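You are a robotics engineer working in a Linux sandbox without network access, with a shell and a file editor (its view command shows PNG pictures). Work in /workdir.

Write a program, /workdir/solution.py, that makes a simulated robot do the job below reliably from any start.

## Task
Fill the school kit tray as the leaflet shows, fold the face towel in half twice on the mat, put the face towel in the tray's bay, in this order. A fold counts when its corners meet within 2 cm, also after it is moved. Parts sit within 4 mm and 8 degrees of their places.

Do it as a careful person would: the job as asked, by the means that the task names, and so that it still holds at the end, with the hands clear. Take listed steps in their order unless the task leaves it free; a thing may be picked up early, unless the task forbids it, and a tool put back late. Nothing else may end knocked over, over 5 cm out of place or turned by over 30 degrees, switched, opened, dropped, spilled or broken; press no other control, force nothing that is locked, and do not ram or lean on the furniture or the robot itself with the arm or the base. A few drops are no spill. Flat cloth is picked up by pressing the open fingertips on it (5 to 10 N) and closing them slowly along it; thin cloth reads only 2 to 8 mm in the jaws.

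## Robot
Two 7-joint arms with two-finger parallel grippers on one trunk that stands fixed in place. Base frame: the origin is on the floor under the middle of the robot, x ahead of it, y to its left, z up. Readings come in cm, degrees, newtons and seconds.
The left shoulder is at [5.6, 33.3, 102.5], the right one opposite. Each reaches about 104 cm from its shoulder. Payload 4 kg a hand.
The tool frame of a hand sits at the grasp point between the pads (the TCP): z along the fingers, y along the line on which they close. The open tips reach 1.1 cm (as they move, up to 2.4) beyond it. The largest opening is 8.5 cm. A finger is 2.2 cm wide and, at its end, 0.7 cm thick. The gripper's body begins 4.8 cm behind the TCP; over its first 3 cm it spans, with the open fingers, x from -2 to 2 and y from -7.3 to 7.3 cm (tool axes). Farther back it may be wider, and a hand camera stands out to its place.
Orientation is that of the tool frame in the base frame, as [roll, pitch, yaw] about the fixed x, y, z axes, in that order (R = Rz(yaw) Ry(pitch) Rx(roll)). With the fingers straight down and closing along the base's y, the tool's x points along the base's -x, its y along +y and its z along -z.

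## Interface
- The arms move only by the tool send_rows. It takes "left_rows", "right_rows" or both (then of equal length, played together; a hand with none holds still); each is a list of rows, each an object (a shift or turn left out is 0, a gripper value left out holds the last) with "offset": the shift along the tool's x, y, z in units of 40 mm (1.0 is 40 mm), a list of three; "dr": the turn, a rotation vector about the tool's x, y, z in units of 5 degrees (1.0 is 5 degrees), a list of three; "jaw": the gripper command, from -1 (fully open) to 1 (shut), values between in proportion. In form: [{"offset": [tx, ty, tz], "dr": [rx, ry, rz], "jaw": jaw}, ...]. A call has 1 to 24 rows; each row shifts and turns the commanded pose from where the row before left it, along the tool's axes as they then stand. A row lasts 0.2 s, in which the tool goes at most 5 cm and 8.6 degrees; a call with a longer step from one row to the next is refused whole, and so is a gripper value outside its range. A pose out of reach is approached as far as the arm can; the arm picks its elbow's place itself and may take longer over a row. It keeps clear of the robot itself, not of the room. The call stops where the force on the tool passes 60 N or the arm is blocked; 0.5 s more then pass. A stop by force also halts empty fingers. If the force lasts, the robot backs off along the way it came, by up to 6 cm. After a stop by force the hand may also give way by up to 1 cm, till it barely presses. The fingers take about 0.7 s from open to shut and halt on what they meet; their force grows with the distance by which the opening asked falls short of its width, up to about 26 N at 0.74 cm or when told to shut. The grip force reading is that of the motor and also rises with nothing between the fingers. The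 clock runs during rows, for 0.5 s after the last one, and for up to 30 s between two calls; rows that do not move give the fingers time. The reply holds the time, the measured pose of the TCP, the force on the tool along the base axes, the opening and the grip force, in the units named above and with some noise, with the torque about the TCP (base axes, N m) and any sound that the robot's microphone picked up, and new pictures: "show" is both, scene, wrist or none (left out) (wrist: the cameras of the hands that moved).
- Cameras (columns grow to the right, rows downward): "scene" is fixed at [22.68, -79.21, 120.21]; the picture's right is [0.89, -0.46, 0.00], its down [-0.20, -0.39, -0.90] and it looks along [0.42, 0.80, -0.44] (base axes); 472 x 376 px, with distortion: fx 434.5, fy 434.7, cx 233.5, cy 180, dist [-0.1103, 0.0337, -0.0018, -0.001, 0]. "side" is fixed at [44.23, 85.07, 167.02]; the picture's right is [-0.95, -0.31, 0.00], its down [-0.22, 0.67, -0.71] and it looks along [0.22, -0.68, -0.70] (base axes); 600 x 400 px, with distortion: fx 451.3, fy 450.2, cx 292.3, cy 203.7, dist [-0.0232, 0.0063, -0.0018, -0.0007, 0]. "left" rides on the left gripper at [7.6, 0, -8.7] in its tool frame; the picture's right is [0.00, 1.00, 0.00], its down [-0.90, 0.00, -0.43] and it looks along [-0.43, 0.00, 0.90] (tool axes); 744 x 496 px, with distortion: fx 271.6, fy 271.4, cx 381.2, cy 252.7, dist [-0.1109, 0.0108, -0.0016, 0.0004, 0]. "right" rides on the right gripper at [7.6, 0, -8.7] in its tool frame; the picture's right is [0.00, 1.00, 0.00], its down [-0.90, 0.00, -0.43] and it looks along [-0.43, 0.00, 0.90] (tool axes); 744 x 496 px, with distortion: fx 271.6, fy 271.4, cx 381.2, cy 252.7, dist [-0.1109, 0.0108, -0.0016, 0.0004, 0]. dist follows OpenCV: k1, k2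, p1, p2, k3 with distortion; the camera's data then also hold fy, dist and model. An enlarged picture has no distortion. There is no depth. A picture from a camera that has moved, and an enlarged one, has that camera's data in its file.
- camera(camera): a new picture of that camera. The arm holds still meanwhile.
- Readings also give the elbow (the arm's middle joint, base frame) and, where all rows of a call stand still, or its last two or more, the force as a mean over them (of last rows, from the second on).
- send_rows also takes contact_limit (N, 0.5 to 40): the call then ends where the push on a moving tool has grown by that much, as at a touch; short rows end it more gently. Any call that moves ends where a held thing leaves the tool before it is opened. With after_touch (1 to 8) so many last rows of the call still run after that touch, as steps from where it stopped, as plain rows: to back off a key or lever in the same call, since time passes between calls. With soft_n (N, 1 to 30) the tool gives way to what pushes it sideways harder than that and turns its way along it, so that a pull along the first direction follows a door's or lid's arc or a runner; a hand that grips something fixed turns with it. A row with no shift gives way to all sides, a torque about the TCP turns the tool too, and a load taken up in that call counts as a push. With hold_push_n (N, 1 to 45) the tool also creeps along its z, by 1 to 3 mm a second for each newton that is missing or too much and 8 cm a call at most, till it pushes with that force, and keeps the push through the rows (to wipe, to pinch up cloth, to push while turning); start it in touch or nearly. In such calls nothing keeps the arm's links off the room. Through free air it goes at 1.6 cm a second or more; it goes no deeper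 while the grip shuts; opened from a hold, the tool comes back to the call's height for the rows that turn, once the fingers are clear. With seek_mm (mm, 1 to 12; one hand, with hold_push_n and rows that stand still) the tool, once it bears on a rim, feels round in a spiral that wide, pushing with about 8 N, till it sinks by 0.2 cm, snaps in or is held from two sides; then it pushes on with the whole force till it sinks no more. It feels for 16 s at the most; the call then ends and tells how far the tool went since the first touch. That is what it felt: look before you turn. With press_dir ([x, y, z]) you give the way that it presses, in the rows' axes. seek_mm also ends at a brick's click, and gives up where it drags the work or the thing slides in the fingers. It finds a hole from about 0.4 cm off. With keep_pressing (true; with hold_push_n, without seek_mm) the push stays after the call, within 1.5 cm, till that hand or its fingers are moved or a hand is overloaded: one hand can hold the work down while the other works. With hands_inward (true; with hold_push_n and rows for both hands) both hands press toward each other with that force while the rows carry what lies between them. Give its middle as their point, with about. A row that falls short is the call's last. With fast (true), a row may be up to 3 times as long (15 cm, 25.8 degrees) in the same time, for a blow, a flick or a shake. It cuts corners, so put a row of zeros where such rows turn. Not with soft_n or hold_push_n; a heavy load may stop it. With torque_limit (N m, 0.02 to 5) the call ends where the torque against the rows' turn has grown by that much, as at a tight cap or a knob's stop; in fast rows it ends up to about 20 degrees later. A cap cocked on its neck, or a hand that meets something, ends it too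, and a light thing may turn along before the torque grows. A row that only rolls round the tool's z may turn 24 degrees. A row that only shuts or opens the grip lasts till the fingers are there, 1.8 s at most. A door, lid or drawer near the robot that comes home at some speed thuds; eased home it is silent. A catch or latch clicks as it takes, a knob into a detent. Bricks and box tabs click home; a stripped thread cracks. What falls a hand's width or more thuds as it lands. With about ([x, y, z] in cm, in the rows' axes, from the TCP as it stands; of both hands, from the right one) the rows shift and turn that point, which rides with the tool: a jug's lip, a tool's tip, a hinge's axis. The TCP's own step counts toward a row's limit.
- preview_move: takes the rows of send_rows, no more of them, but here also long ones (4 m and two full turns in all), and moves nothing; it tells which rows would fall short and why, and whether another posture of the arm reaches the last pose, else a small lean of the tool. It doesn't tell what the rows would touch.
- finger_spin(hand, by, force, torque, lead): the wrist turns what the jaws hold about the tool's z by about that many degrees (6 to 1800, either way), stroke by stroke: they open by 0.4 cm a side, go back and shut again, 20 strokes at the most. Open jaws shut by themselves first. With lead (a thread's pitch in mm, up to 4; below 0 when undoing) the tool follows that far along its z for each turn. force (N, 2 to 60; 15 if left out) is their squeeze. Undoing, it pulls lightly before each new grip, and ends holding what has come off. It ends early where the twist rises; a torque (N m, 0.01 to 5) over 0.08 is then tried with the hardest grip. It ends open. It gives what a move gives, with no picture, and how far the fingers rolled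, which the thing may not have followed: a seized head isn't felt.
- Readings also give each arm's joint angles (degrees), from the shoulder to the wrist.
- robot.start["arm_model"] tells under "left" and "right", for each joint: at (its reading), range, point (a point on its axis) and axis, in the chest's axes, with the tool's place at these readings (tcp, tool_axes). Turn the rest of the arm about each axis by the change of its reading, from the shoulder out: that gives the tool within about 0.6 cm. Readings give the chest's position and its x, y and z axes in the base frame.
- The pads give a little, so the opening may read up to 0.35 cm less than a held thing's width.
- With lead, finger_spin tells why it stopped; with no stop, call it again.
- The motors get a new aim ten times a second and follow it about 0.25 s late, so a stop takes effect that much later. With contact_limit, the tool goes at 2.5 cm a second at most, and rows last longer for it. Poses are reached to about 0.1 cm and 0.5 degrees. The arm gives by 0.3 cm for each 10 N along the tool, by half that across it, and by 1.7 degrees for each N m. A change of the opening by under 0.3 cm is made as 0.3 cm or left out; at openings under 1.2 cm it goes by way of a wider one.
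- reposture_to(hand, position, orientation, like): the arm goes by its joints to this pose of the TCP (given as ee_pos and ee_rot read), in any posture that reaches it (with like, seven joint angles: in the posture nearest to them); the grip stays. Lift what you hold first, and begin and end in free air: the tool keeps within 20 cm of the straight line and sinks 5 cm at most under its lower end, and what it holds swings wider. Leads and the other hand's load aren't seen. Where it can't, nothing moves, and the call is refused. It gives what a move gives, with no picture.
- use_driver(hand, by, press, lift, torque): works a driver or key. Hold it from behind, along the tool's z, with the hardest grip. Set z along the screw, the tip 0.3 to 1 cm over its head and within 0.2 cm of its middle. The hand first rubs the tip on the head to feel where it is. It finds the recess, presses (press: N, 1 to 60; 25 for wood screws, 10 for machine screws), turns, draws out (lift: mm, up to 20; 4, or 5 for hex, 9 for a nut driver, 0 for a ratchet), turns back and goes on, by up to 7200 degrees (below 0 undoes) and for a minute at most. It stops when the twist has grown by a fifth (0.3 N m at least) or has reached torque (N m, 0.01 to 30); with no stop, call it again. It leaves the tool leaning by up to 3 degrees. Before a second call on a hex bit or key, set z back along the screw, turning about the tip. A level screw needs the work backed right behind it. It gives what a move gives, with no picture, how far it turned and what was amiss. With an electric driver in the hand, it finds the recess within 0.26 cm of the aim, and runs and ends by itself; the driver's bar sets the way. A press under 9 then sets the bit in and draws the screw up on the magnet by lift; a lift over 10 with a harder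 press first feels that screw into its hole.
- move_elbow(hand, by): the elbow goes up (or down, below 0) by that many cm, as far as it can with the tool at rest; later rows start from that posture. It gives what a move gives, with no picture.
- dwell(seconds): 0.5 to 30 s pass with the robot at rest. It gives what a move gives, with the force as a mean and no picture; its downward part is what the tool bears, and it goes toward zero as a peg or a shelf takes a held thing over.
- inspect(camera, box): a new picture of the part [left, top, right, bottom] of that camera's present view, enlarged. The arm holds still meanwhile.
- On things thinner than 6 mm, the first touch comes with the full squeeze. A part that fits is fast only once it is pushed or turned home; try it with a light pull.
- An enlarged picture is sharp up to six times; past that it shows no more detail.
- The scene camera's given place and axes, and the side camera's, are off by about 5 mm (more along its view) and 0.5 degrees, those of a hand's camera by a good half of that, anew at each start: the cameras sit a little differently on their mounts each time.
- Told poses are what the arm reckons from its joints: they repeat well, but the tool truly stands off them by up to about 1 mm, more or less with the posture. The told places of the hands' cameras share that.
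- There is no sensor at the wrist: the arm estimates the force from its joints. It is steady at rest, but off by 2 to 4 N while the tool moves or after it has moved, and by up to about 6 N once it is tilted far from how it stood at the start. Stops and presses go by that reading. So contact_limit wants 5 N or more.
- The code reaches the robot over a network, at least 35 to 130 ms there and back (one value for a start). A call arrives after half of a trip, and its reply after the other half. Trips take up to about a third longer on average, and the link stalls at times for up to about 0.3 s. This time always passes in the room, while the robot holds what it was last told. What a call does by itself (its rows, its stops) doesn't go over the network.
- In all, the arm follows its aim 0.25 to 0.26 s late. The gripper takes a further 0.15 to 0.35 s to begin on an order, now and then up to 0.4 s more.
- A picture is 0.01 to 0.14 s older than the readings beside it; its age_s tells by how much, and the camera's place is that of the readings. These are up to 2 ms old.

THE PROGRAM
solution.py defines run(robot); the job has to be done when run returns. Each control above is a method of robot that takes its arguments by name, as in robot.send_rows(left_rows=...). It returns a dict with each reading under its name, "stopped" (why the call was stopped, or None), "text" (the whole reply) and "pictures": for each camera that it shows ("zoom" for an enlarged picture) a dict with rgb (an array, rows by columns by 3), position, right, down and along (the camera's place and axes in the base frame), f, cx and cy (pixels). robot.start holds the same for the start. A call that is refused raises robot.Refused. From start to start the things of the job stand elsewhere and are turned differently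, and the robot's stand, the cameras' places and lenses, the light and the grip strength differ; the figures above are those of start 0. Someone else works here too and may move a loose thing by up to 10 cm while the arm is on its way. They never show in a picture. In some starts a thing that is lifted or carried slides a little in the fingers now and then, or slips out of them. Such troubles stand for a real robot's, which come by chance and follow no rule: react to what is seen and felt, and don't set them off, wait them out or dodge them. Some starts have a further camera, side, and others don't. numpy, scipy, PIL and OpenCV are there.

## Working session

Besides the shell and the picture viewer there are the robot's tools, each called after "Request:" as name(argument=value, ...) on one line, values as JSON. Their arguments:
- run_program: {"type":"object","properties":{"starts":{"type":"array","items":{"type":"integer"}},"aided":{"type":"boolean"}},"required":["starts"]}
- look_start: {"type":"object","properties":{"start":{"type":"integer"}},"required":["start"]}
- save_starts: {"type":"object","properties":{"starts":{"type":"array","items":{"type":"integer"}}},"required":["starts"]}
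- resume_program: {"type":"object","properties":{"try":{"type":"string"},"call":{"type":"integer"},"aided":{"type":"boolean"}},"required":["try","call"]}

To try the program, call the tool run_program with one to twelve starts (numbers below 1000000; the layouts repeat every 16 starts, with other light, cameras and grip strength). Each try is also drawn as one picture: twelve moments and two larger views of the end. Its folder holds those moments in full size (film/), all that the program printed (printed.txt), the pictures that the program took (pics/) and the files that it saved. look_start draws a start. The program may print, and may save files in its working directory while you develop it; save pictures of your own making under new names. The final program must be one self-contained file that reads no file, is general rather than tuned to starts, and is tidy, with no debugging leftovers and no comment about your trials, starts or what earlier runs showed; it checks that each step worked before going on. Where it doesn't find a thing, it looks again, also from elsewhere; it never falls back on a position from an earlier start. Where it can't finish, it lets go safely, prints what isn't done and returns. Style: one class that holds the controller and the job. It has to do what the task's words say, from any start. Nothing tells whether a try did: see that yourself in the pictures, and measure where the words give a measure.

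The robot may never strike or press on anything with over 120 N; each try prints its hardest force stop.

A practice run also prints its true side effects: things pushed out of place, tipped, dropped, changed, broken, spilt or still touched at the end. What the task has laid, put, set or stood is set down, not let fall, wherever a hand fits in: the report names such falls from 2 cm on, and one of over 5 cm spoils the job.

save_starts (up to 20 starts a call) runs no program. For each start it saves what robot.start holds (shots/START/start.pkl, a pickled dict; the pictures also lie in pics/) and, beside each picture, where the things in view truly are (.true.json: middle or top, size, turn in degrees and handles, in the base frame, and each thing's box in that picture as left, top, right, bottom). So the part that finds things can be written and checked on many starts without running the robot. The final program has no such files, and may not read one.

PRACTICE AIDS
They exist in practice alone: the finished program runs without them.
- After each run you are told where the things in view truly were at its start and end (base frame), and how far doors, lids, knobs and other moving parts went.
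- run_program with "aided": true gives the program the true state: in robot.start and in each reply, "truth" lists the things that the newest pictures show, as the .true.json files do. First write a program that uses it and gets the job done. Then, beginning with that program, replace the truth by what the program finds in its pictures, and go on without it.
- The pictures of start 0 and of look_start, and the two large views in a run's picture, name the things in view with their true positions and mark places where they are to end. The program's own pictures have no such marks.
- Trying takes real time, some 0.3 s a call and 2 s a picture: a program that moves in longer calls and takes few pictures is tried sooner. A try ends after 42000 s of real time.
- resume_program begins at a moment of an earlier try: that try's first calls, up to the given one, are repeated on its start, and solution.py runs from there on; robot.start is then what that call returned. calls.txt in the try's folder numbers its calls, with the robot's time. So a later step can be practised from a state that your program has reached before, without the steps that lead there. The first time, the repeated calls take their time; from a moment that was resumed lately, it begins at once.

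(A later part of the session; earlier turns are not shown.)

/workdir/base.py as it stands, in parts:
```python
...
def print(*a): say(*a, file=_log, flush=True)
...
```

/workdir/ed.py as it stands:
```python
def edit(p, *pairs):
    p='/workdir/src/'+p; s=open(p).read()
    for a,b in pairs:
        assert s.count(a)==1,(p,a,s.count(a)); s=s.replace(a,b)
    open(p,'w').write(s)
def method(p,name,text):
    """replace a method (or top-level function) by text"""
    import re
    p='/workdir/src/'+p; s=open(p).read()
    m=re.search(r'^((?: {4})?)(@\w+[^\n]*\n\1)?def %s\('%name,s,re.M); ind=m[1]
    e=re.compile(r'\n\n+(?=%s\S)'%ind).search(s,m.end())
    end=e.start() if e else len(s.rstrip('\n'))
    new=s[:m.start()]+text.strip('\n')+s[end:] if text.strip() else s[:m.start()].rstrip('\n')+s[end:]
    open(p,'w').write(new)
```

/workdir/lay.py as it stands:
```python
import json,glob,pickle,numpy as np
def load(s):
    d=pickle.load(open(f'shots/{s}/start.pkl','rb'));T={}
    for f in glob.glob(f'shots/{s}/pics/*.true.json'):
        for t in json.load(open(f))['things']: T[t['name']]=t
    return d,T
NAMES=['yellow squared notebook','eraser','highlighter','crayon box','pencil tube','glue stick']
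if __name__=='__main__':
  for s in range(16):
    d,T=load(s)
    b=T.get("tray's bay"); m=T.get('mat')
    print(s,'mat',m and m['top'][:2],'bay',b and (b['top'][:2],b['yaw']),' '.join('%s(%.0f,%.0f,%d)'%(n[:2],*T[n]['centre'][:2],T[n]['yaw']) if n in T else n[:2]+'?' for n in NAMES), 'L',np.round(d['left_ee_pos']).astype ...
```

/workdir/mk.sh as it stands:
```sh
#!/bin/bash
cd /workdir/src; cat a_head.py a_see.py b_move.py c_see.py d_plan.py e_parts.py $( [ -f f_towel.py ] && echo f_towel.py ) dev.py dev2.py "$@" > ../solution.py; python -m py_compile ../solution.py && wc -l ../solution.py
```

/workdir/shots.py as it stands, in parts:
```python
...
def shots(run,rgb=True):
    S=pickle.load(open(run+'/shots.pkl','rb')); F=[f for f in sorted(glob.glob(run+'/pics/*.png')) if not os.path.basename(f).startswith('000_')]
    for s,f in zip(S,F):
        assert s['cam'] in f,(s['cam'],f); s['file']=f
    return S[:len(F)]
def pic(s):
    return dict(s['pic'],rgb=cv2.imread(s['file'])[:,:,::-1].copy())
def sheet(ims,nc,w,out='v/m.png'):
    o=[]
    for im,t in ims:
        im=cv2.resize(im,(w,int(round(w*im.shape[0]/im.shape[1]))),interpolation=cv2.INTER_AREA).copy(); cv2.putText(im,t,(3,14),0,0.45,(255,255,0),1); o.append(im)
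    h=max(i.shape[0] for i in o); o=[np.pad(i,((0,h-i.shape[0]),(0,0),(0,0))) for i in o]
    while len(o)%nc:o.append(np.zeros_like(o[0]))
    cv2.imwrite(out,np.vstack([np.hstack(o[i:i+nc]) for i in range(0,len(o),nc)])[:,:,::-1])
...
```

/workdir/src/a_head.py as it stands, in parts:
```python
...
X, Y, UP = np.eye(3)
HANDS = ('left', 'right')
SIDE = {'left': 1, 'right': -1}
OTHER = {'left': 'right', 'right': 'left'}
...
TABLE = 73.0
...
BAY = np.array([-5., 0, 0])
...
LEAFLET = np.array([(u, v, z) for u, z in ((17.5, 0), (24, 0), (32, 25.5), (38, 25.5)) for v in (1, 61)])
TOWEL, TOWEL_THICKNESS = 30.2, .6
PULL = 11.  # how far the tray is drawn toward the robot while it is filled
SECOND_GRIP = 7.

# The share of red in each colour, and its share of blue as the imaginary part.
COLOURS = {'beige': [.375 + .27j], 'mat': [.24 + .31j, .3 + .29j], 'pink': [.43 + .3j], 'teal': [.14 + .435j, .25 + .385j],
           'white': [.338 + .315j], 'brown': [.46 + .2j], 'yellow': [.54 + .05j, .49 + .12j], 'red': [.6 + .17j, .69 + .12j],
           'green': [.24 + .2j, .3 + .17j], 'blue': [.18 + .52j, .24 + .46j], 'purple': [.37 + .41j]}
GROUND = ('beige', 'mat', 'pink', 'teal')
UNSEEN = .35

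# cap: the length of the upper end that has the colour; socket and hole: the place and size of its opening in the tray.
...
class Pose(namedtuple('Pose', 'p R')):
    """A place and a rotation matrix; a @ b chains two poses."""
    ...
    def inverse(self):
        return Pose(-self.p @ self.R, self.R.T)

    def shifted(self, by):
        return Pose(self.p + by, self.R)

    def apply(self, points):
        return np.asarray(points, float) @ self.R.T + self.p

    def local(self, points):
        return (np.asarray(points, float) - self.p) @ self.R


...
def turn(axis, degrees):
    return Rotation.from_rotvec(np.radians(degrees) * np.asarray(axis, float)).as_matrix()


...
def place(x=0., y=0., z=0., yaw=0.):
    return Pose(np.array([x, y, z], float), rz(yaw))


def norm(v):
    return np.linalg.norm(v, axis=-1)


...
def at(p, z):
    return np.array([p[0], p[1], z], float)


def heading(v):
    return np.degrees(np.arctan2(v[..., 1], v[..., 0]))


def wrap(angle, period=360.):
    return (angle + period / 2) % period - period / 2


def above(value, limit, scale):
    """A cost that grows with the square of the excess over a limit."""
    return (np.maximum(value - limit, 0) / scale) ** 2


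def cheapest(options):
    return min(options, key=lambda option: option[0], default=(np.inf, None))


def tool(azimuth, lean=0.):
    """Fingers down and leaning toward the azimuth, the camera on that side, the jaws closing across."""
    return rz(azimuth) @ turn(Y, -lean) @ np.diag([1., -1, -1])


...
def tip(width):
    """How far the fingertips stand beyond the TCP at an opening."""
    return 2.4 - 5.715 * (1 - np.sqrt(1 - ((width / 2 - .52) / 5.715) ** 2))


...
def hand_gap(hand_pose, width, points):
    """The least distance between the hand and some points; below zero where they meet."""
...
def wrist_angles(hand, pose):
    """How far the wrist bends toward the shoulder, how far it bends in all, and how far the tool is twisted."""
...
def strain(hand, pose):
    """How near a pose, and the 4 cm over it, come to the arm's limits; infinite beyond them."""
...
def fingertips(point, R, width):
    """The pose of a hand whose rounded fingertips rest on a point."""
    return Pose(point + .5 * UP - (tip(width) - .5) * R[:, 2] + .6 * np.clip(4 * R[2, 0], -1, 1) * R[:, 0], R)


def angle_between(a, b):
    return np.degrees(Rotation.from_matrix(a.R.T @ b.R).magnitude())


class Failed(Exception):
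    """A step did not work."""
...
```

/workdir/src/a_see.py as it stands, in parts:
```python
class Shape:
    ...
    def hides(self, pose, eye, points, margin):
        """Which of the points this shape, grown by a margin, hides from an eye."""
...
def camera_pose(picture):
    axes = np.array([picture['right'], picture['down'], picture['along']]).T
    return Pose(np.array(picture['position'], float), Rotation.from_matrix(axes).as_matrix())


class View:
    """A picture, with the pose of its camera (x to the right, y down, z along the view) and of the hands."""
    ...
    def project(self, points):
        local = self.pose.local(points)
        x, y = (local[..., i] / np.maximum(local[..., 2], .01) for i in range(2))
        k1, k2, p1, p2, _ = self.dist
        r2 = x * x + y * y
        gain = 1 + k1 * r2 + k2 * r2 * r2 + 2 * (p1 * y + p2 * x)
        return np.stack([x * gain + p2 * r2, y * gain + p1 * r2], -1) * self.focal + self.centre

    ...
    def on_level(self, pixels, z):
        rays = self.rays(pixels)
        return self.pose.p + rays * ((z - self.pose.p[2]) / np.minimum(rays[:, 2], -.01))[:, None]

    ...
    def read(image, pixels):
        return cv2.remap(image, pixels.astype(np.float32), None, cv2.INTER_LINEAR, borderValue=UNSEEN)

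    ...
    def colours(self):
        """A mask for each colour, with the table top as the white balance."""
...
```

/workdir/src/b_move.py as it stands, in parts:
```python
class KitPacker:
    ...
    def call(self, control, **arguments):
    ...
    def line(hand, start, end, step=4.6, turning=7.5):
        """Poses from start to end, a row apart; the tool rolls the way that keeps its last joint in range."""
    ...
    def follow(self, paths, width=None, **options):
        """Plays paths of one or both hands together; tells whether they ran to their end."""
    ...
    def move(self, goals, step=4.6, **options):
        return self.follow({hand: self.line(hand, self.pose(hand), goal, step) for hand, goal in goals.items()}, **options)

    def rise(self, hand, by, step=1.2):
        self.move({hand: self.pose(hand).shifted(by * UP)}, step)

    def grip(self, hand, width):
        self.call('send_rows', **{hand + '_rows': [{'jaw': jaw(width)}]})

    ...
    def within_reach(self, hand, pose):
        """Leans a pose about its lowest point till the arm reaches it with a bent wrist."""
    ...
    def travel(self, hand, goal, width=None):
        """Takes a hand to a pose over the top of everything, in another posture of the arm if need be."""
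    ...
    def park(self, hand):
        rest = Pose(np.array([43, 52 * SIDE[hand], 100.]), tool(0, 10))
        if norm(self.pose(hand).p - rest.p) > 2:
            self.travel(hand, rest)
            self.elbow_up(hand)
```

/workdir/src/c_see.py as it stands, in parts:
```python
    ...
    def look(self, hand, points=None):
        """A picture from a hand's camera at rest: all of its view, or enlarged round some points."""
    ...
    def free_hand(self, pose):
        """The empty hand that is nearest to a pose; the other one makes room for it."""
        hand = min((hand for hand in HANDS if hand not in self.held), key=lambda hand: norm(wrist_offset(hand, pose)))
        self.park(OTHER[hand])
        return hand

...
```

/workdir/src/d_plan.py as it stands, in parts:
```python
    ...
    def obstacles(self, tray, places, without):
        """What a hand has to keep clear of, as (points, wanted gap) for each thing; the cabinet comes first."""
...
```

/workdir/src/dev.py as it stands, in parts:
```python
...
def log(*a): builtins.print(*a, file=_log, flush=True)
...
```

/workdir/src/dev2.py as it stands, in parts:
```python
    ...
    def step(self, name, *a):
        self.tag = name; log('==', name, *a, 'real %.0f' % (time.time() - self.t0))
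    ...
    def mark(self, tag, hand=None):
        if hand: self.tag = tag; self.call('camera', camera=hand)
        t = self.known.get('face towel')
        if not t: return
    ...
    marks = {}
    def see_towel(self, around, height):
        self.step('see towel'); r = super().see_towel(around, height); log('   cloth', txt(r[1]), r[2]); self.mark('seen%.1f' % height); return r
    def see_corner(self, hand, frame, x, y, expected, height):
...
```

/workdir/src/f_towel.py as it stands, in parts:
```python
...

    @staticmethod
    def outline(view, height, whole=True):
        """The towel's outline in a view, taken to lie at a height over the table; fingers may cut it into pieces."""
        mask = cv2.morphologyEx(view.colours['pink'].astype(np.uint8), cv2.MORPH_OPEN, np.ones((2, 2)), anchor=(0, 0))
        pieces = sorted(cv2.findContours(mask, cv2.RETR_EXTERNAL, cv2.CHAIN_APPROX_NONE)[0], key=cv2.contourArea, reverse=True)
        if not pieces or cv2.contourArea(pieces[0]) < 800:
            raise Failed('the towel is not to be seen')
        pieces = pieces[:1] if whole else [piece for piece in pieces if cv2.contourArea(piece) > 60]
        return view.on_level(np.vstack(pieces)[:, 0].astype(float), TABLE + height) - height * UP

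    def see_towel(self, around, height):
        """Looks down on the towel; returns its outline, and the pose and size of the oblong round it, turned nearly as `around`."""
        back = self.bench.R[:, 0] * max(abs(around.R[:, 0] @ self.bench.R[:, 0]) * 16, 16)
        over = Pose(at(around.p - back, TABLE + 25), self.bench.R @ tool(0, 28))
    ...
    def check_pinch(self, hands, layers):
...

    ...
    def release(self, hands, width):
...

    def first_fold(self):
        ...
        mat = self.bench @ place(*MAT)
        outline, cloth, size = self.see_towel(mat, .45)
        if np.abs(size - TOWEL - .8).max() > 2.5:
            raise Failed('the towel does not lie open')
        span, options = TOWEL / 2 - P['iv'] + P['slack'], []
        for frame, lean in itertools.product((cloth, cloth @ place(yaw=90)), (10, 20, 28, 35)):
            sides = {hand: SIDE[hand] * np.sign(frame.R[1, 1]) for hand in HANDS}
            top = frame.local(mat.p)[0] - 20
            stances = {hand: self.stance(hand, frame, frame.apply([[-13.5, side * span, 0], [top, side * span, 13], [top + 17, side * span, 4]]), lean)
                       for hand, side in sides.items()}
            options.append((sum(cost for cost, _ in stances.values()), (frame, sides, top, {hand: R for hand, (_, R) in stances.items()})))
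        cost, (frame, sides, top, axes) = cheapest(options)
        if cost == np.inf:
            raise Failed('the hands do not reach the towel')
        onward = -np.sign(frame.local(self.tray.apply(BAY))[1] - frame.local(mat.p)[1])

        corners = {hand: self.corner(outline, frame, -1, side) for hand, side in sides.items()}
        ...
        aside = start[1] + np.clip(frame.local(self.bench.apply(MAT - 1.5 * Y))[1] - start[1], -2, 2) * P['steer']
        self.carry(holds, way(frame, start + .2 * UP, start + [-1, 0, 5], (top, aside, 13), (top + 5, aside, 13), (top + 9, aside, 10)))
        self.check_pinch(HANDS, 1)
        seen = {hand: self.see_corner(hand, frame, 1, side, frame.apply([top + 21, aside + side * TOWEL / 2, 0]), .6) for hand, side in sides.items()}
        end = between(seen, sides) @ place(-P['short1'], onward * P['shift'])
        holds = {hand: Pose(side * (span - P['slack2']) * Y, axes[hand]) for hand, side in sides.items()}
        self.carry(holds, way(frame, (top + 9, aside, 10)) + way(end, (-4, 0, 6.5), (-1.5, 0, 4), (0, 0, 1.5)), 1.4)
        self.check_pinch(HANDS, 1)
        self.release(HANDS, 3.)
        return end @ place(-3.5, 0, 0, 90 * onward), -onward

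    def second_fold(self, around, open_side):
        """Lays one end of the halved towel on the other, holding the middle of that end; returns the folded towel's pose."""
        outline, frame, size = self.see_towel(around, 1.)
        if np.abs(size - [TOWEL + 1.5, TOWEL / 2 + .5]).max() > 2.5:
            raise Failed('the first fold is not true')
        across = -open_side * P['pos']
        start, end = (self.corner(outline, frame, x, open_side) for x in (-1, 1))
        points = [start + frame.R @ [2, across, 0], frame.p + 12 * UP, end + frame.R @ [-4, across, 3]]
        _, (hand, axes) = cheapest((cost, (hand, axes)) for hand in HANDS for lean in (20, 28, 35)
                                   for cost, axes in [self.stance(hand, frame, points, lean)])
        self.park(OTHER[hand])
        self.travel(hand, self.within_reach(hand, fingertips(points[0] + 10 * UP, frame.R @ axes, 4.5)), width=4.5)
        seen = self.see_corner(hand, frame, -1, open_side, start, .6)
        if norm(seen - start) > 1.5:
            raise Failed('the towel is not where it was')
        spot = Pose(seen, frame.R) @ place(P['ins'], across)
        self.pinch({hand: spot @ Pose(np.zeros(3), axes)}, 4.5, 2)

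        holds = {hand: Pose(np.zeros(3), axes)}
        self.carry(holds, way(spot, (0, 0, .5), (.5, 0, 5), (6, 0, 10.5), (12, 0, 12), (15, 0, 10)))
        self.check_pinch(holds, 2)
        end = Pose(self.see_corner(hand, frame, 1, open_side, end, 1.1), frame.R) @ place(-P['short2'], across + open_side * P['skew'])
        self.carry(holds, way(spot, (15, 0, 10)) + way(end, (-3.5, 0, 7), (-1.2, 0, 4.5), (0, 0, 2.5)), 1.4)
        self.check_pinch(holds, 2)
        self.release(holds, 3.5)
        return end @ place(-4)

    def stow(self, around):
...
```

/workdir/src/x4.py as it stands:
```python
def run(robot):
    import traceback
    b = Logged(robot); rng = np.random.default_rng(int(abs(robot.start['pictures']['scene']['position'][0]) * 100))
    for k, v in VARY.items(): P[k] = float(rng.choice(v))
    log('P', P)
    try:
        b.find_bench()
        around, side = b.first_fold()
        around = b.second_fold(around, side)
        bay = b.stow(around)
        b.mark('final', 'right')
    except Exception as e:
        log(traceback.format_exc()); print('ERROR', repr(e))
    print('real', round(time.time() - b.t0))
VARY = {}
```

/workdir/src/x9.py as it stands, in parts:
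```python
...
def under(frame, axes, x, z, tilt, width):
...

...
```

View /workdir/v/m.png

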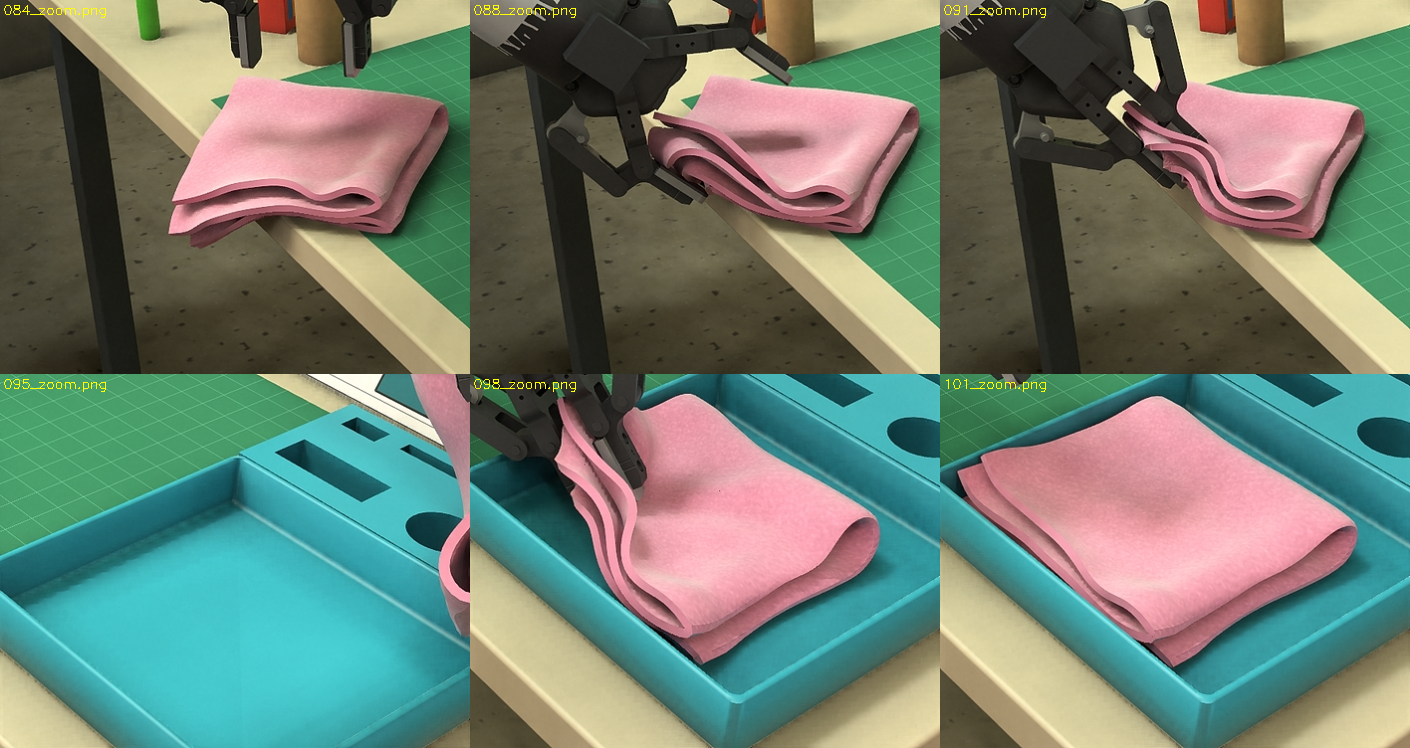

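```bash
cd /workdir; cat shots.py; tail -22 runs/024_start18/log.txt | cut -c1-200; cat > tc.py <<'E'
import sys,numpy as np,cv2
from shots import *
exec(open('src/a_head.py').read()+open('src/a_see.py').read())
out=[]
for st in (18,25):
    S=shots('runs/024_start%d'%st); s=S[-1]; p=pic(s); v=View(p,camera_pose(p),[])
    im=p['rgb'].copy(); m=v.colours['pink']; im2=im.copy(); im2[m]=(255,0,255)
    out+=[(im,str(st)),(im2,'')]
sheet(out,2,640)
E
python tc.py
```

```text
import pickle,glob,cv2,numpy as np,os
def shots(run,rgb=True):
    S=pickle.load(open(run+'/shots.pkl','rb')); F=[f for f in sorted(glob.glob(run+'/pics/*.png')) if not os.path.basename(f).startswith('000_')]
    for s,f in zip(S,F):
        assert s['cam'] in f,(s['cam'],f); s['file']=f
    return S[:len(F)]
def pic(s):
    return dict(s['pic'],rgb=cv2.imread(s['file'])[:,:,::-1].copy())
def sheet(ims,nc,w,out='v/m.png'):
    o=[]
    for im,t in ims:
        im=cv2.resize(im,(w,int(round(w*im.shape[0]/im.shape[1]))),interpolation=cv2.INTER_AREA).copy(); cv2.putText(im,t,(3,14),0,0.45,(255,255,0),1); o.append(im)
    h=max(i.shape[0] for i in o); o=[np.pad(i,((0,h-i.shape[0]),(0,0),(0,0))) for i in o]
    while len(o)%nc:o.append(np.zeros_like(o[0]))
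    cv2.imwrite(out,np.vstack([np.hstack(o[i:i+nc]) for i in range(0,len(o),nc)])[:,:,::-1])
if __name__=='__main__':
    import sys
    S={s['n']:s for s in shots(sys.argv[1])}
    sheet([(pic(S[int(n)])['rgb'],'%s %s'%(n,S[int(n)]['tag'])) for n in sys.argv[4:]],int(sys.argv[2]),int(sys.argv[3]))
      err [-0.03 -0.03  0.01] [ 0.07 -0.07 -0.  ]
      err [ 0.    0.01 -0.02] [ 0.07 -0.07 -0.  ]
== see towel real 329
38 t78 send 24 R [ 42.92 -52.07 100.19] F [3.9, -1.3, -0.4] w 3.03 0.2 q [-6, 12, 30, 104, -14, 58, 42] 
39 t79 send 2 R [ 42.97 -51.98 100.1 ] F [3.1, -0.6, -0.6] w 3.03 0.1 q [-6, 12, 30, 104, -14, 58, 42] 
      err [-0.03  0.02  0.1 ] [-0.1   0.1   0.08]
40 t83 send 15 L [50.71 27.55 97.86] F [0.0, 1.2, -0.4] w 8.52 0.1 q [36, 16, 15, 108, 29, 48, -86] 
      err [-0.12 -0.09 -0.14] [ 0.07 -0.07 -0.03]
42 picture left see towel
   cloth [61.56 39.21 73.  ] yaw 47.9 tilt 0.0 [31.98 14.93]
TOWEL seen1.0 [[45.4, 31.9, 73.3], [46.3, 32.6, 74.7], [66.7, 54.6, 74.4], [65.9, 54.3, 73.5]] 75.1 0.51 spread 31.1
43 t89 send 19 L [52.38 28.55 85.13] F [0.0, 1.2, 0.4] w 4.53 0.0 q [-28, 33, -34, 114, 13, 23, 32] 
      err [-0.1  -0.02 -0.11] [0.34 0.1  0.08]
45 picture left corner
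   CORNER left -1 1.0 vs expected [-2.72  0.53  0.  ] vs truth (0, array([-2.44,  0.46])) (1, array([-3.56,  0.66]))
Traceback (most recent call last):
  File "solution.py", line 1599, in run
    around = b.second_fold(around, side)
  File "solution.py", line 1446, in second_fold
    raise Failed('the towel is not where it was')
<run_path>.Failed: the towel is not where it was
```

View /workdir/v/m.png

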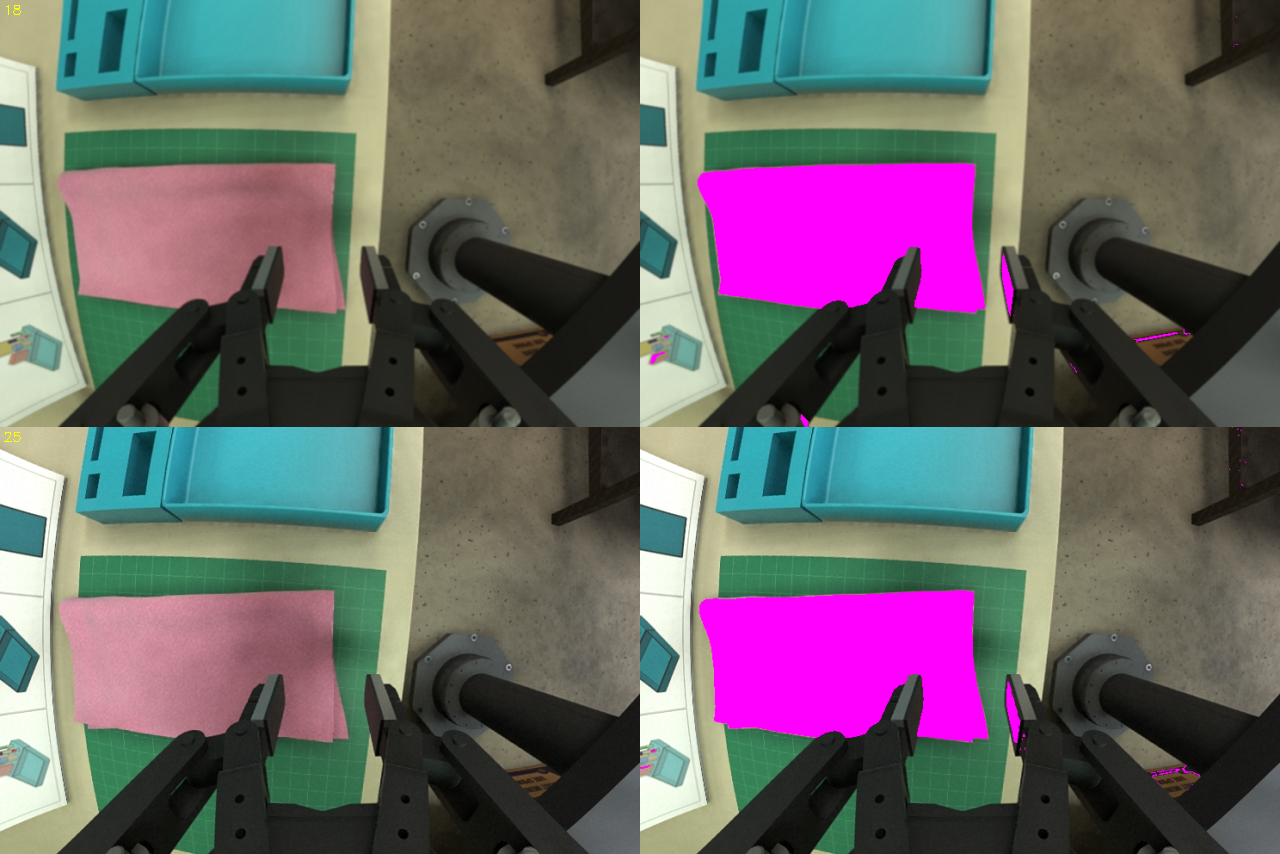

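```bash
cd /workdir; cat > tedge.py <<'E'
import sys
exec(open("src/a_head.py").read())
exec('def under'+open('src/x9.py').read().split('def under')[1].split('def play')[0])
from lay import load,NAMES
np.set_printoptions(precision=0,suppress=True)
for s in (0,1,4,5,2):
    d,T=load(s); b=T["tray's bay"]; bench=place(*b['top'][:2],TABLE,b['yaw']+90)@place(5)
    for hand in HANDS:
        best=[]
        for v,side,lean,yaw,ey in itertools.product((23,29,35),(-90,90),range(-40,41,10),(-45,45,-135),(0,)):
            bay=bench@place(*BAY,yaw); e=bench@place(-18.9,v,0,ey); ax=tool(side,lean)
            poses=[under(e,ax,-9,-3.5,55,8.5),under(e,ax,-1,.5,35,1.3),under(e,ax,4,20,25,1.3),under(bay,ax,11,16,30,1.3),under(bay,ax,-4,2,35,1.3)]
            c=[strain(hand,p) for p in poses]
            best.append((np.minimum(c,100).sum()+(lean/20)**2,v,side,lean,yaw,np.minimum(c,100),[np.array(wrist_angles(hand,p)) for p in poses]))
        for c,v,side,lean,yaw,cs,w in sorted(best,key=lambda x:x[0])[:3 if s==2 else 1]: print(s,hand[0],'%.0f v%d s%d l%d y%d'%(c,v,side,lean,yaw),cs,*w)
E
python tedge.py
```

```text
0 l 101 v23 s-90 l-10 y-45 [  0.   0.   0. 100.   0.] [14. 57. 60.] [28. 44. 19.] [ 65.  67. -26.] [ 72.  72. -80.] [ 25.  29. -55.]
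0 r 1 v29 s90 l-20 y-45 [0. 0. 0. 0. 0.] [ 20.  59. -63.] [ 30.  48. -21.] [66. 70. 24.] [76. 79. 20.] [ 55.  63. -15.]
1 l 102 v23 s-90 l-10 y-45 [  0.   0.   0. 100.   2.] [24. 59. 51.] [36. 49. 12.] [ 72.  74. -26.] [ 71.  72. -78.] [ 35.  38. -60.]
1 r 1 v35 s90 l-20 y-45 [0. 0. 0. 0. 0.] [ 22.  60. -61.] [ 32.  49. -20.] [67. 71. 24.] [72. 75. 22.] [ 48.  59. -15.]
4 l 101 v23 s-90 l-20 y-45 [  0.   0.   0. 100.   0.] [30. 62. 54.] [39. 53. 15.] [ 73.  76. -24.] [ 73.  74. -75.] [ 21.  33. -33.]
4 r 0 v35 s90 l-10 y-45 [0. 0. 0. 0. 0.] [ 16.  57. -58.] [ 29.  45. -17.] [66. 69. 26.] [62. 66. 15.] [ 41.  53. -22.]
5 l 101 v23 s-90 l-20 y-45 [  0.   0.   0. 100.   0.] [20. 59. 63.] [30. 48. 21.] [ 66.  70. -24.] [ 72.  74. -78.] [ 13.  27. -24.]
5 r 0 v35 s90 l-10 y-45 [0. 0. 0. 0. 0.] [ 26.  59. -49.] [ 38.  50. -11.] [74. 76. 27.] [67. 70. 13.] [ 48.  57. -21.]
2 l 7 v23 s-90 l-10 y-45 [0. 0. 0. 2. 6.] [41. 61. 71.] [29. 45. 46.] [59. 63. -1.] [ 55.  57. -61.] [ 7. 24.  5.]
2 l 7 v29 s-90 l-10 y-45 [0. 0. 0. 2. 6.] [32. 56. 82.] [19. 40. 57.] [53. 58. -1.] [ 55.  57. -61.] [ 7. 24.  5.]
2 l 14 v35 s-90 l-10 y-45 [1. 6. 0. 2. 6.] [23. 51. 95.] [ 8. 37. 72.] [48. 54. -2.] [ 55.  57. -61.] [ 7. 24.  5.]
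2 r 206 v35 s90 l0 y-45 [100.   5.   1. 100.   1.] [-39.  45. -82.] [ 7. 15. 10.] [59. 59. 67.] [76. 77. 52.] [41. 46. 22.]
2 r 206 v29 s90 l-40 y45 [  0.   0. 100.   2. 100.] [ 21.  65. -31.] [55. 69. 15.] [104. 100.  60.] [ 27.  29. 108.] [-12.  12. -49.]
2 r 209 v35 s90 l-40 y45 [  0.   3. 100.   2. 100.] [ 38.  70. -23.] [70. 77. 21.] [107. 102.  57.] [ 27.  29. 108.] [-12.  12. -49.]
```

```bash
cd /workdir; grep -v '^      \|fit' runs/024_start23/log.txt | sed -n '22,52p' | cut -c1-330; python tstat.py 024
```

```text
== see towel real 74
18 t36 send 10 L [46.19 32.7  98.02] F [0.5, 1.7, 1.3] w 8.53 0.1 q [82, 22, 82, 119, -1, 39, -48] 
20 picture left see towel
   cloth [58.18 42.26 73.  ] yaw 51.7 tilt 0.0 [31.61 30.82]
TOWEL seen0.5 [[36.3, 39.0, 73.3], [60.3, 20.6, 73.4], [79.2, 44.4, 73.3], [55.2, 62.7, 73.6]] 73.6 1.0 spread 43.2
21 t41 send 15 L [79.09 45.1  84.26] F [-0.4, 1.5, 2.2] w 4.52 0.1 q [11, 65, 44, 49, -29, 61, -34] 
22 t47 send 24 R [60.8  21.26 84.29] F [2.2, 0.8, -0.5] w 4.52 0.1 q [45, 60, 5, 48, -8, 52, 11] 
24 picture left corner
   CORNER left -1 -1.0 vs expected [-0.28  0.31  0.  ] vs truth (2, array([ 0.33, -0.14]))
26 picture right corner
   CORNER right -1 1.0 vs expected [-0.05  0.44  0.  ] vs truth (1, array([ 0.22, -0.24]))
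27 t50 send 2 L [76.99 44.87 78.83] F [-0.7, -0.6, 2.8] w 4.52 0.0 q [14, 66, 44, 58, -32, 52, -32] 
27 t50 send 2 R [59.84 22.82 78.78] F [2.2, 1.0, 0.2] w 4.52 0.1 q [46, 65, 4, 48, -8, 47, 11] 
28 t51 send 1 L [77.06 44.73 75.83] F [-1.2, 1.2, 0.0] w 4.52 0.2 q [14, 68, 43, 58, -32, 50, -32] 
28 t51 send 1 R [59.82 22.85 75.85] F [2.2, 0.2, 0.2] w 4.52 0.0 q [46, 67, 4, 49, -8, 44, 11] 
29 t55 send 7 L [77.1  44.75 75.89] F [-0.5, 1.2, 6.0] w 0.44 26.1 q [14, 69, 43, 58, -32, 50, -33] 
29 t55 send 7 R [59.91 23.05 75.89] F [1.5, 1.2, 6.0] w 0.44 25.8 q [46, 67, 4, 48, -8, 44, 11] 
30 t59 send 14 L [74.41 48.09 85.11] F [-0.4, 0.1, 0.5] w 0.41 25.6 q [12, 58, 44, 63, -30, 54, -27] 
30 t59 send 14 R [57.17 25.91 84.75] F [2.1, 1.9, 0.4] w 0.44 25.9 q [50, 62, 5, 43, -6, 55, 6] 
32 picture left corner
   CORNER left 1 -1.0 vs expected [-0.07  1.59  0.  ] vs truth (3, array([0.26, 0.07]))
34 picture right corner
   CORNER right 1 1.0 vs expected [-0.73  1.37  0.  ] vs truth (0, array([-0.  , -0.33]))
35 t64 send 9 L [68.37 52.71 76.92] F [-1.8, -0.4, 0.5] w 0.44 25.7 q [9, 59, 39, 80, -33, 37, -19] 
35 t64 send 9 R [51.45 30.26 77.05] F [2.8, 2.3, 3.1] w 0.44 25.6 q [56, 67, 5, 48, -6, 46, 1] 
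36 t65 send 1 L [68.33 52.75 76.89] F [-0.7, 0.3, -0.3] w 3.03 0.0 q [9, 59, 39, 80, -33, 37, -19] 
36 t65 send 1 R [51.4  30.16 76.86] F [2.2, -0.2, 0.6] w 3.03 0.1 q [56, 67, 5, 48, -6, 45, 1] 
37 t67 send 4 L [68.33 52.7  81.95] F [-1.4, 0.9, 2.2] w 3.03 0.0 q [10, 55, 42, 78, -30, 42, -20] 
37 t67 send 4 R [51.4  30.19 81.87] F [1.0, 0.6, 0.3] w 3.03 0.1 q [56, 63, 5, 46, -5, 51, 1] 
== see towel real 265
38 t68 send 24 R [51.46 30.22 86.15] F [2.2, 0.4, -0.4] w 3.03 0.0 q [56, 61, 5, 43, -5, 56, 1]  right hand out of reach, approached as far as the arm can: row 2 (row 2: the arm would meet the other arm; short by 1.4 cm and 0.0 degrees)
 18 L2   | f1 0-3[-0.8 -0.4] 1-2[-1.1 -0.2] .Failed: the towel is not where it was
 19 L3   | f1 0-3[ 0.8 -0.2] 1-2[ 1.2  0.7] | 1.8[-0.5  1.2][-1.5  0.2][-0.8  0.2] 1.5 | nal[-0.6  1.0][-2.3  0.7][ 1.1 -1.4] 4.0
 20 L4   | f1 0-3[ 0.6 -0.0] 1-2[ 1.4  0.3] | 1.8[ 0.4  0.4][-0.8 -0.5][-0.7 -0.0] 1.5 | nal[ 0.7  0.1][-0.4 -0.4][ 1.2 -1.3] 1.8
 21 L5   | f1 0-3[ 1.1 -0.4] 1-2[-1.2  0.3] | 1.8[-0.7 -0.9][ 0.6 -0.7][-1.1  0.4] 2.0 | nal[ 0.1 -0.9][ 1.5 -1.3][-0.7  0.0] 2.6
 23 L7   | f1 0-3[ 0.9 -0.5] 1-2[ 1.6 -0.1] .Failed: the towel is not where it was
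 25 L9   | f1 0-3[ 1.1 -1.0] 1-2[ 1.7 -0.3] .Failed: the towel is not where it was
 26 L10  | f1 0-3[ 1.1 -0.8] 1-2[ 1.1  0.2] | 1.8[ 0.5 -0.3][-0.8 -0.8][-1.2  0.7] 2.0 | nal[ 0.1 -0.5][-1.3 -0.4][ 0.8 -1.2] 2.2
 29 L13  | f1 0-3[ 0.8 -0.2] 1-2[ 1.1 -0.9] | 1.8[ 0.6  0.3][-0.8  0.0][-0.8  0.2] 1.4 | nal[ 0.5  0.6][-1.4  0.4][ 1.5 -1.4] 3.4
```

```bash
cd /workdir; python - <<'E'
from ed import *
edit('a_head.py',("def angle_between(a, b):",'''def tilted(frame, x, z, tilt, width, axes):
    """The pose of a hand that tilts toward a frame's x, one finger under the other and its tip at x and z."""
    R = frame.R @ turn(Y, -tilt)
    return Pose(frame.apply([x, 0, z]) + R @ (width / 2 * X - tip(width) * axes[:, 2]), R @ axes)


def angle_between(a, b):'''),
("TOWEL, TOWEL_THICKNESS = 30.2, .6\n","TOWEL, TOWEL_THICKNESS = 30.2, .6\nFRONT_EDGE = -19.\n"),
("SECOND_GRIP = 7.\n","""SECOND_GRIP = 7.
OVERHANG = 6.3  # how far the folded towel's corner is slid over the table's edge

# The hand's ways with the folded towel, as (x, z, tilt, opening): from the table's edge, and from the middle of the bay.
CLAMPING = ((-9, 5, 55, 8.5), (-9, -3.5, 55, 8.5), (-1.7, -3.5, 55, 8.5), (-1.3, .3, 45, 8.5), (-1, .5, 35, 1.8))
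LIFTING = ((0, 6, 30, 1.3), (4, 16, 25, 1.3), (5, 21, 25, 1.3))
LAYING = ((6, 21, 25, 1.3), (10.5, 17, 28, 1.3), (10.5, 15.5, 28, 1.3), (5, 11.5, 30, 1.3), (-1.2, 5.5, 33, 1.3), (-4.2, 1.8, 33, 1.3))
LEAVING = ((-4.2, 1.8, 33, 3.5), (-7, 6, 33, 3.5), (-7.5, 11, 30, 3.5))
"""))
edit('b_move.py',("    def rise(self, hand, by, step=1.2):",'''    def sweep(self, hand, poses, step, **options):
        """Moves a hand straight from pose to pose."""
        path = [self.pose(hand)]
        for pose in poses:
            path += self.line(hand, path[-1], pose, step, 5.)
        if not self.follow({hand: path[1:]}, **options):
            raise Failed('the %s arm is held up' % hand)

    def rise(self, hand, by, step=1.2):'''))
f='f_towel.py'
method(f,'outline','''
    @staticmethod
    def outline(view, height, whole=True):
        """The towel's outline in a view, taken to lie at a height over the table; fingers may cut it into pieces."""
        mask = cv2.morphologyEx(view.colours['pink'].astype(np.uint8), cv2.MORPH_OPEN, np.ones((2, 2)), anchor=(0, 0))
        pieces = sorted(cv2.findContours(mask, cv2.RETR_EXTERNAL, cv2.CHAIN_APPROX_NONE)[0], key=cv2.contourArea, reverse=True)
        if not pieces or cv2.contourArea(pieces[0]) < 800:
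            raise Failed('the towel is not to be seen')
        pieces = pieces[:1] if whole else [piece for piece in pieces if cv2.contourArea(piece) > 60]
        points = view.on_level(np.vstack(pieces)[:, 0].astype(float), TABLE + height)
        mirrored = np.any([shape.hides(pose, view.pose.p, points, .15) for shape, pose, _ in view.hands], 0)
        return points[~mirrored] - height * UP
''')
method(f,'see_towel','''
    def look_down(self, point):
        """A picture of the bench round a point, from the nearer hand."""
        over = Pose(at(point - 16 * self.bench.R[:, 0], TABLE + 25), self.bench.R @ tool(0, 28))
        hand = self.free_hand(over)
        self.travel(hand, self.within_reach(hand, over), width=8.5)
        return self.look(hand)

    def see_towel(self, around, height, view=None):
        """Returns the towel's outline, and the pose and size of the oblong round it, turned nearly as `around`."""
        outline = self.outline(view or self.look_down(around.p), height)
        (x, y), _, angle = cv2.minAreaRect(outline[:, :2].astype(np.float32))
        cloth = place(x, y, TABLE, heading(around.R[:, 0]) + wrap(angle - heading(around.R[:, 0]), 90))
        return outline, cloth, np.ptp(cloth.local(outline), axis=0)[:2]
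''')
method(f,'stance','''
    def stance(self, hand, frames, lean, azimuths=(-90, 90), width=3.):
        """The best tool axes for fingertips that ride in a frame which takes several poses: (cost, axes)."""
        things = self.obstacles(self.tray, self.places, None)
        options = []
        for azimuth in azimuths:
            poses = [fingertips(frame.p, frame.R @ tool(azimuth, lean), 0) for frame in frames]
            cost = sum(strain(hand, pose) for pose in poses) + lean / 8
            if cost < np.inf:
                cost += sum(above(-hand_gap(pose, width, thing), -1, .3) for pose in poses for thing, _ in things)
            options.append((cost, tool(azimuth, lean)))
        return cheapest(options)
''')
edit(f,("self.stance(hand, frame, frame.apply([[-13.5, side * span, 0], [top, side * span, 13], [top + 17, side * span, 4]]), lean)",
 "self.stance(hand, [frame @ place(x, side * span, z) for x, z in ((-13.5, 0), (top, 13), (top + 17, 4))], lean)"),
("self.stance(hand, frame, points, lean)])\n        self.park(OTHER[hand])\n        self.travel(hand, self.within_reach(hand, fingertips(points[0]","self.stance(hand, [Pose(point, frame.R) for point in points], lean)])\n        self.park(OTHER[hand])\n        self.travel(hand, self.within_reach(hand, fingertips(points[0]"),
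("        self.release(HANDS, 3.)\n","        self.release(HANDS, 3.)\n        self.move({hand: self.within_reach(hand, self.pose(hand).shifted([0, 5 * SIDE[hand], 6])) for hand in HANDS})\n"),
("        return end @ place(-4)\n","        return end @ place(-4, 0, 0, 180 + 45 * open_side)\n"),
("returns the folded towel's pose.","returns the folded towel's frame,\n        whose x points from the four corners across it."))
method(f,'stow','''
    def see_folded(self, around, view):
        """The frame of the twice folded towel, and where its four corners lie."""
        outline, cloth, size = self.see_towel(around @ place(yaw=45), 1.8, view)
        if np.abs(size - TOWEL / 2 - .8).max() > 2.5:
            raise Failed('the towel does not lie folded twice')
        cloth = cloth @ place(yaw=-45)
        return cloth, self.corner(outline, cloth, -1, 0)

    def front_edge(self, view):
        """A frame like the bench's, on the edge where the bright table top ends."""
        offsets = np.arange(FRONT_EDGE - 6, FRONT_EDGE + 6, .05)
        middle = self.bench.local(view.pose.p)[1]
        grid = self.bench.apply([[(u, middle + v, 0) for u in offsets] for v in range(-24, 25, 2)])
        light = np.median(view.read(view.rgb.sum(2, np.float32), view.project(grid)), 0)
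        return self.bench @ place(offsets[ndimage.gaussian_filter1d(light, 4, order=1).argmax()])

    def slide(self, *poses):
        """Slides the folded towel from its pose through others, pressing the open fingertips on its middle."""
        frames = [pose.shifted(2 * UP) for start, end in zip(poses, poses[1:]) for pose in [start] + self.arc(start, end, 6, 30)]
        cost, (hand, axes) = cheapest((cost, (hand, axes)) for hand in HANDS for lean in (0, 12, 24)
                                      for cost, axes in [self.stance(hand, frames, lean, range(0, 360, 15), 6.)])
        if cost == np.inf:
            raise Failed('the hands do not reach the towel')
        self.park(OTHER[hand])
        self.travel(hand, self.within_reach(hand, fingertips(poses[0].p + 6 * UP, poses[0].R @ axes, 6)), width=6)
        self.move({hand: fingertips(poses[0].p + 2.2 * UP, poses[0].R @ axes, 6)}, 2.)
        for start, end in zip(poses, poses[1:]):
            held = start.inverse() @ self.pose(hand)
            rows = [{}] * 3 + self.rows(hand, [frame @ held for frame in self.arc(start, end, 1.5, 7.5)])
            self.call('send_rows', **{hand + '_rows': rows[:24]}, hold_push_n=8, press_dir=(-axes[2]).tolist())
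        self.rise(hand, 2, 1.)
        self.rise(hand, 4, 2.)

    @staticmethod
    def arc(start, end, step, turning):
        """Level frames at even steps from one to another."""
        yaw, angle = heading(start.R[:, 0]), heading(end.R[:, 0] @ start.R)
        count = int(max(norm(end.p - start.p) / step, abs(angle) / turning)) + 1
        return [place(*start.p + t * (end.p - start.p), yaw + t * angle) for t in np.arange(1, count + 1) / count]

    def stow(self, around):
        """Slides the folded towel's corners over the table's edge, clamps all four and lays the towel in the bay."""
        view = self.look_down(around.p)
        edge, (cloth, corner) = self.front_edge(view), self.see_folded(around, view)
        options = []
        for hand, v, side, lean, yaw in itertools.product(HANDS, (24, 29, 34), (-90, 90), (-30, -20, -10, 0, 10), (-45, 45)):
            ways = (edge @ place(0, v), CLAMPING + LIFTING), (self.tray @ place(*BAY, yaw), LAYING + LEAVING)
            cost = np.mean([strain(hand, tilted(frame, *key, tool(side, lean))) for frame, keys in ways for key in keys])
            options.append((cost + (lean / 40) ** 2, (hand, edge @ place(0, v), tool(side, lean), yaw)))
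        cost, (hand, edge, axes, yaw) = cheapest(options)
        if cost == np.inf:
            raise Failed('no hand can take the towel to the bay')
        log('STOW', hand, self.bench.local(edge.p), axes[2], yaw, cost)

        for _ in range(3):
            goal = edge @ place(norm(cloth.p - corner) - OVERHANG)
            turning = [Pose((goal @ place(6)).p, cloth.R)] if goal.local(cloth.p)[0] > 8 else []
            self.slide(cloth, *turning, goal)
            cloth, corner = self.see_folded(goal, None)
            beyond, aside, _ = edge.local(corner)
            log('SLID', beyond, aside, heading(cloth.R[:, 0] @ edge.R))
            if abs(beyond + OVERHANG) < 1.3 and angle_between(cloth, edge) < 12:
                break
        else:
            raise Failed('the towel does not slide')
        self.park(OTHER[hand])
        clamping = [tilted(edge @ place(0, aside), *key, axes) for key in CLAMPING]
        self.travel(hand, clamping[0], width=8.5)
        self.sweep(hand, clamping[1:-1], 1.3)
        self.sweep(hand, clamping[-1:], 1.2, width=1.8)
        self.grip(hand, 0)
        self.check_pinch([hand], 4)
        bay = self.tray @ place(*BAY, yaw)
        self.sweep(hand, [tilted(edge @ place(0, aside), *key, axes) for key in LIFTING] + [tilted(bay, *LAYING[0], axes)], 2.)
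        self.check_pinch([hand], 4)
        self.sweep(hand, [tilted(bay, *key, axes) for key in LAYING[1:]], 1.3)
        self.check_pinch([hand], 4)
        self.mark('laid', hand)
        self.sweep(hand, [tilted(bay, *LEAVING[0], axes)], .5, width=LEAVING[0][3])
        self.sweep(hand, [tilted(bay, *key, axes) for key in LEAVING[1:]], 1.3)
        return bay
''')
edit('dev2.py',("    def see_towel(self, around, height):\n        self.step('see towel'); r = super().see_towel(around, height)","    def see_towel(self, around, height, view=None):\n        self.step('see towel'); r = super().see_towel(around, height, view)"))
edit('x4.py',("        b.mark('final', 'right')\n","        cloth, corner = b.see_folded(bay, None); log('INBAY', bay.local(cloth.p), heading(cloth.R[:, 0] @ bay.R)); b.mark('final')\n"))
E
./mk.sh x4.py
```

```text
1693 ../solution.py
```

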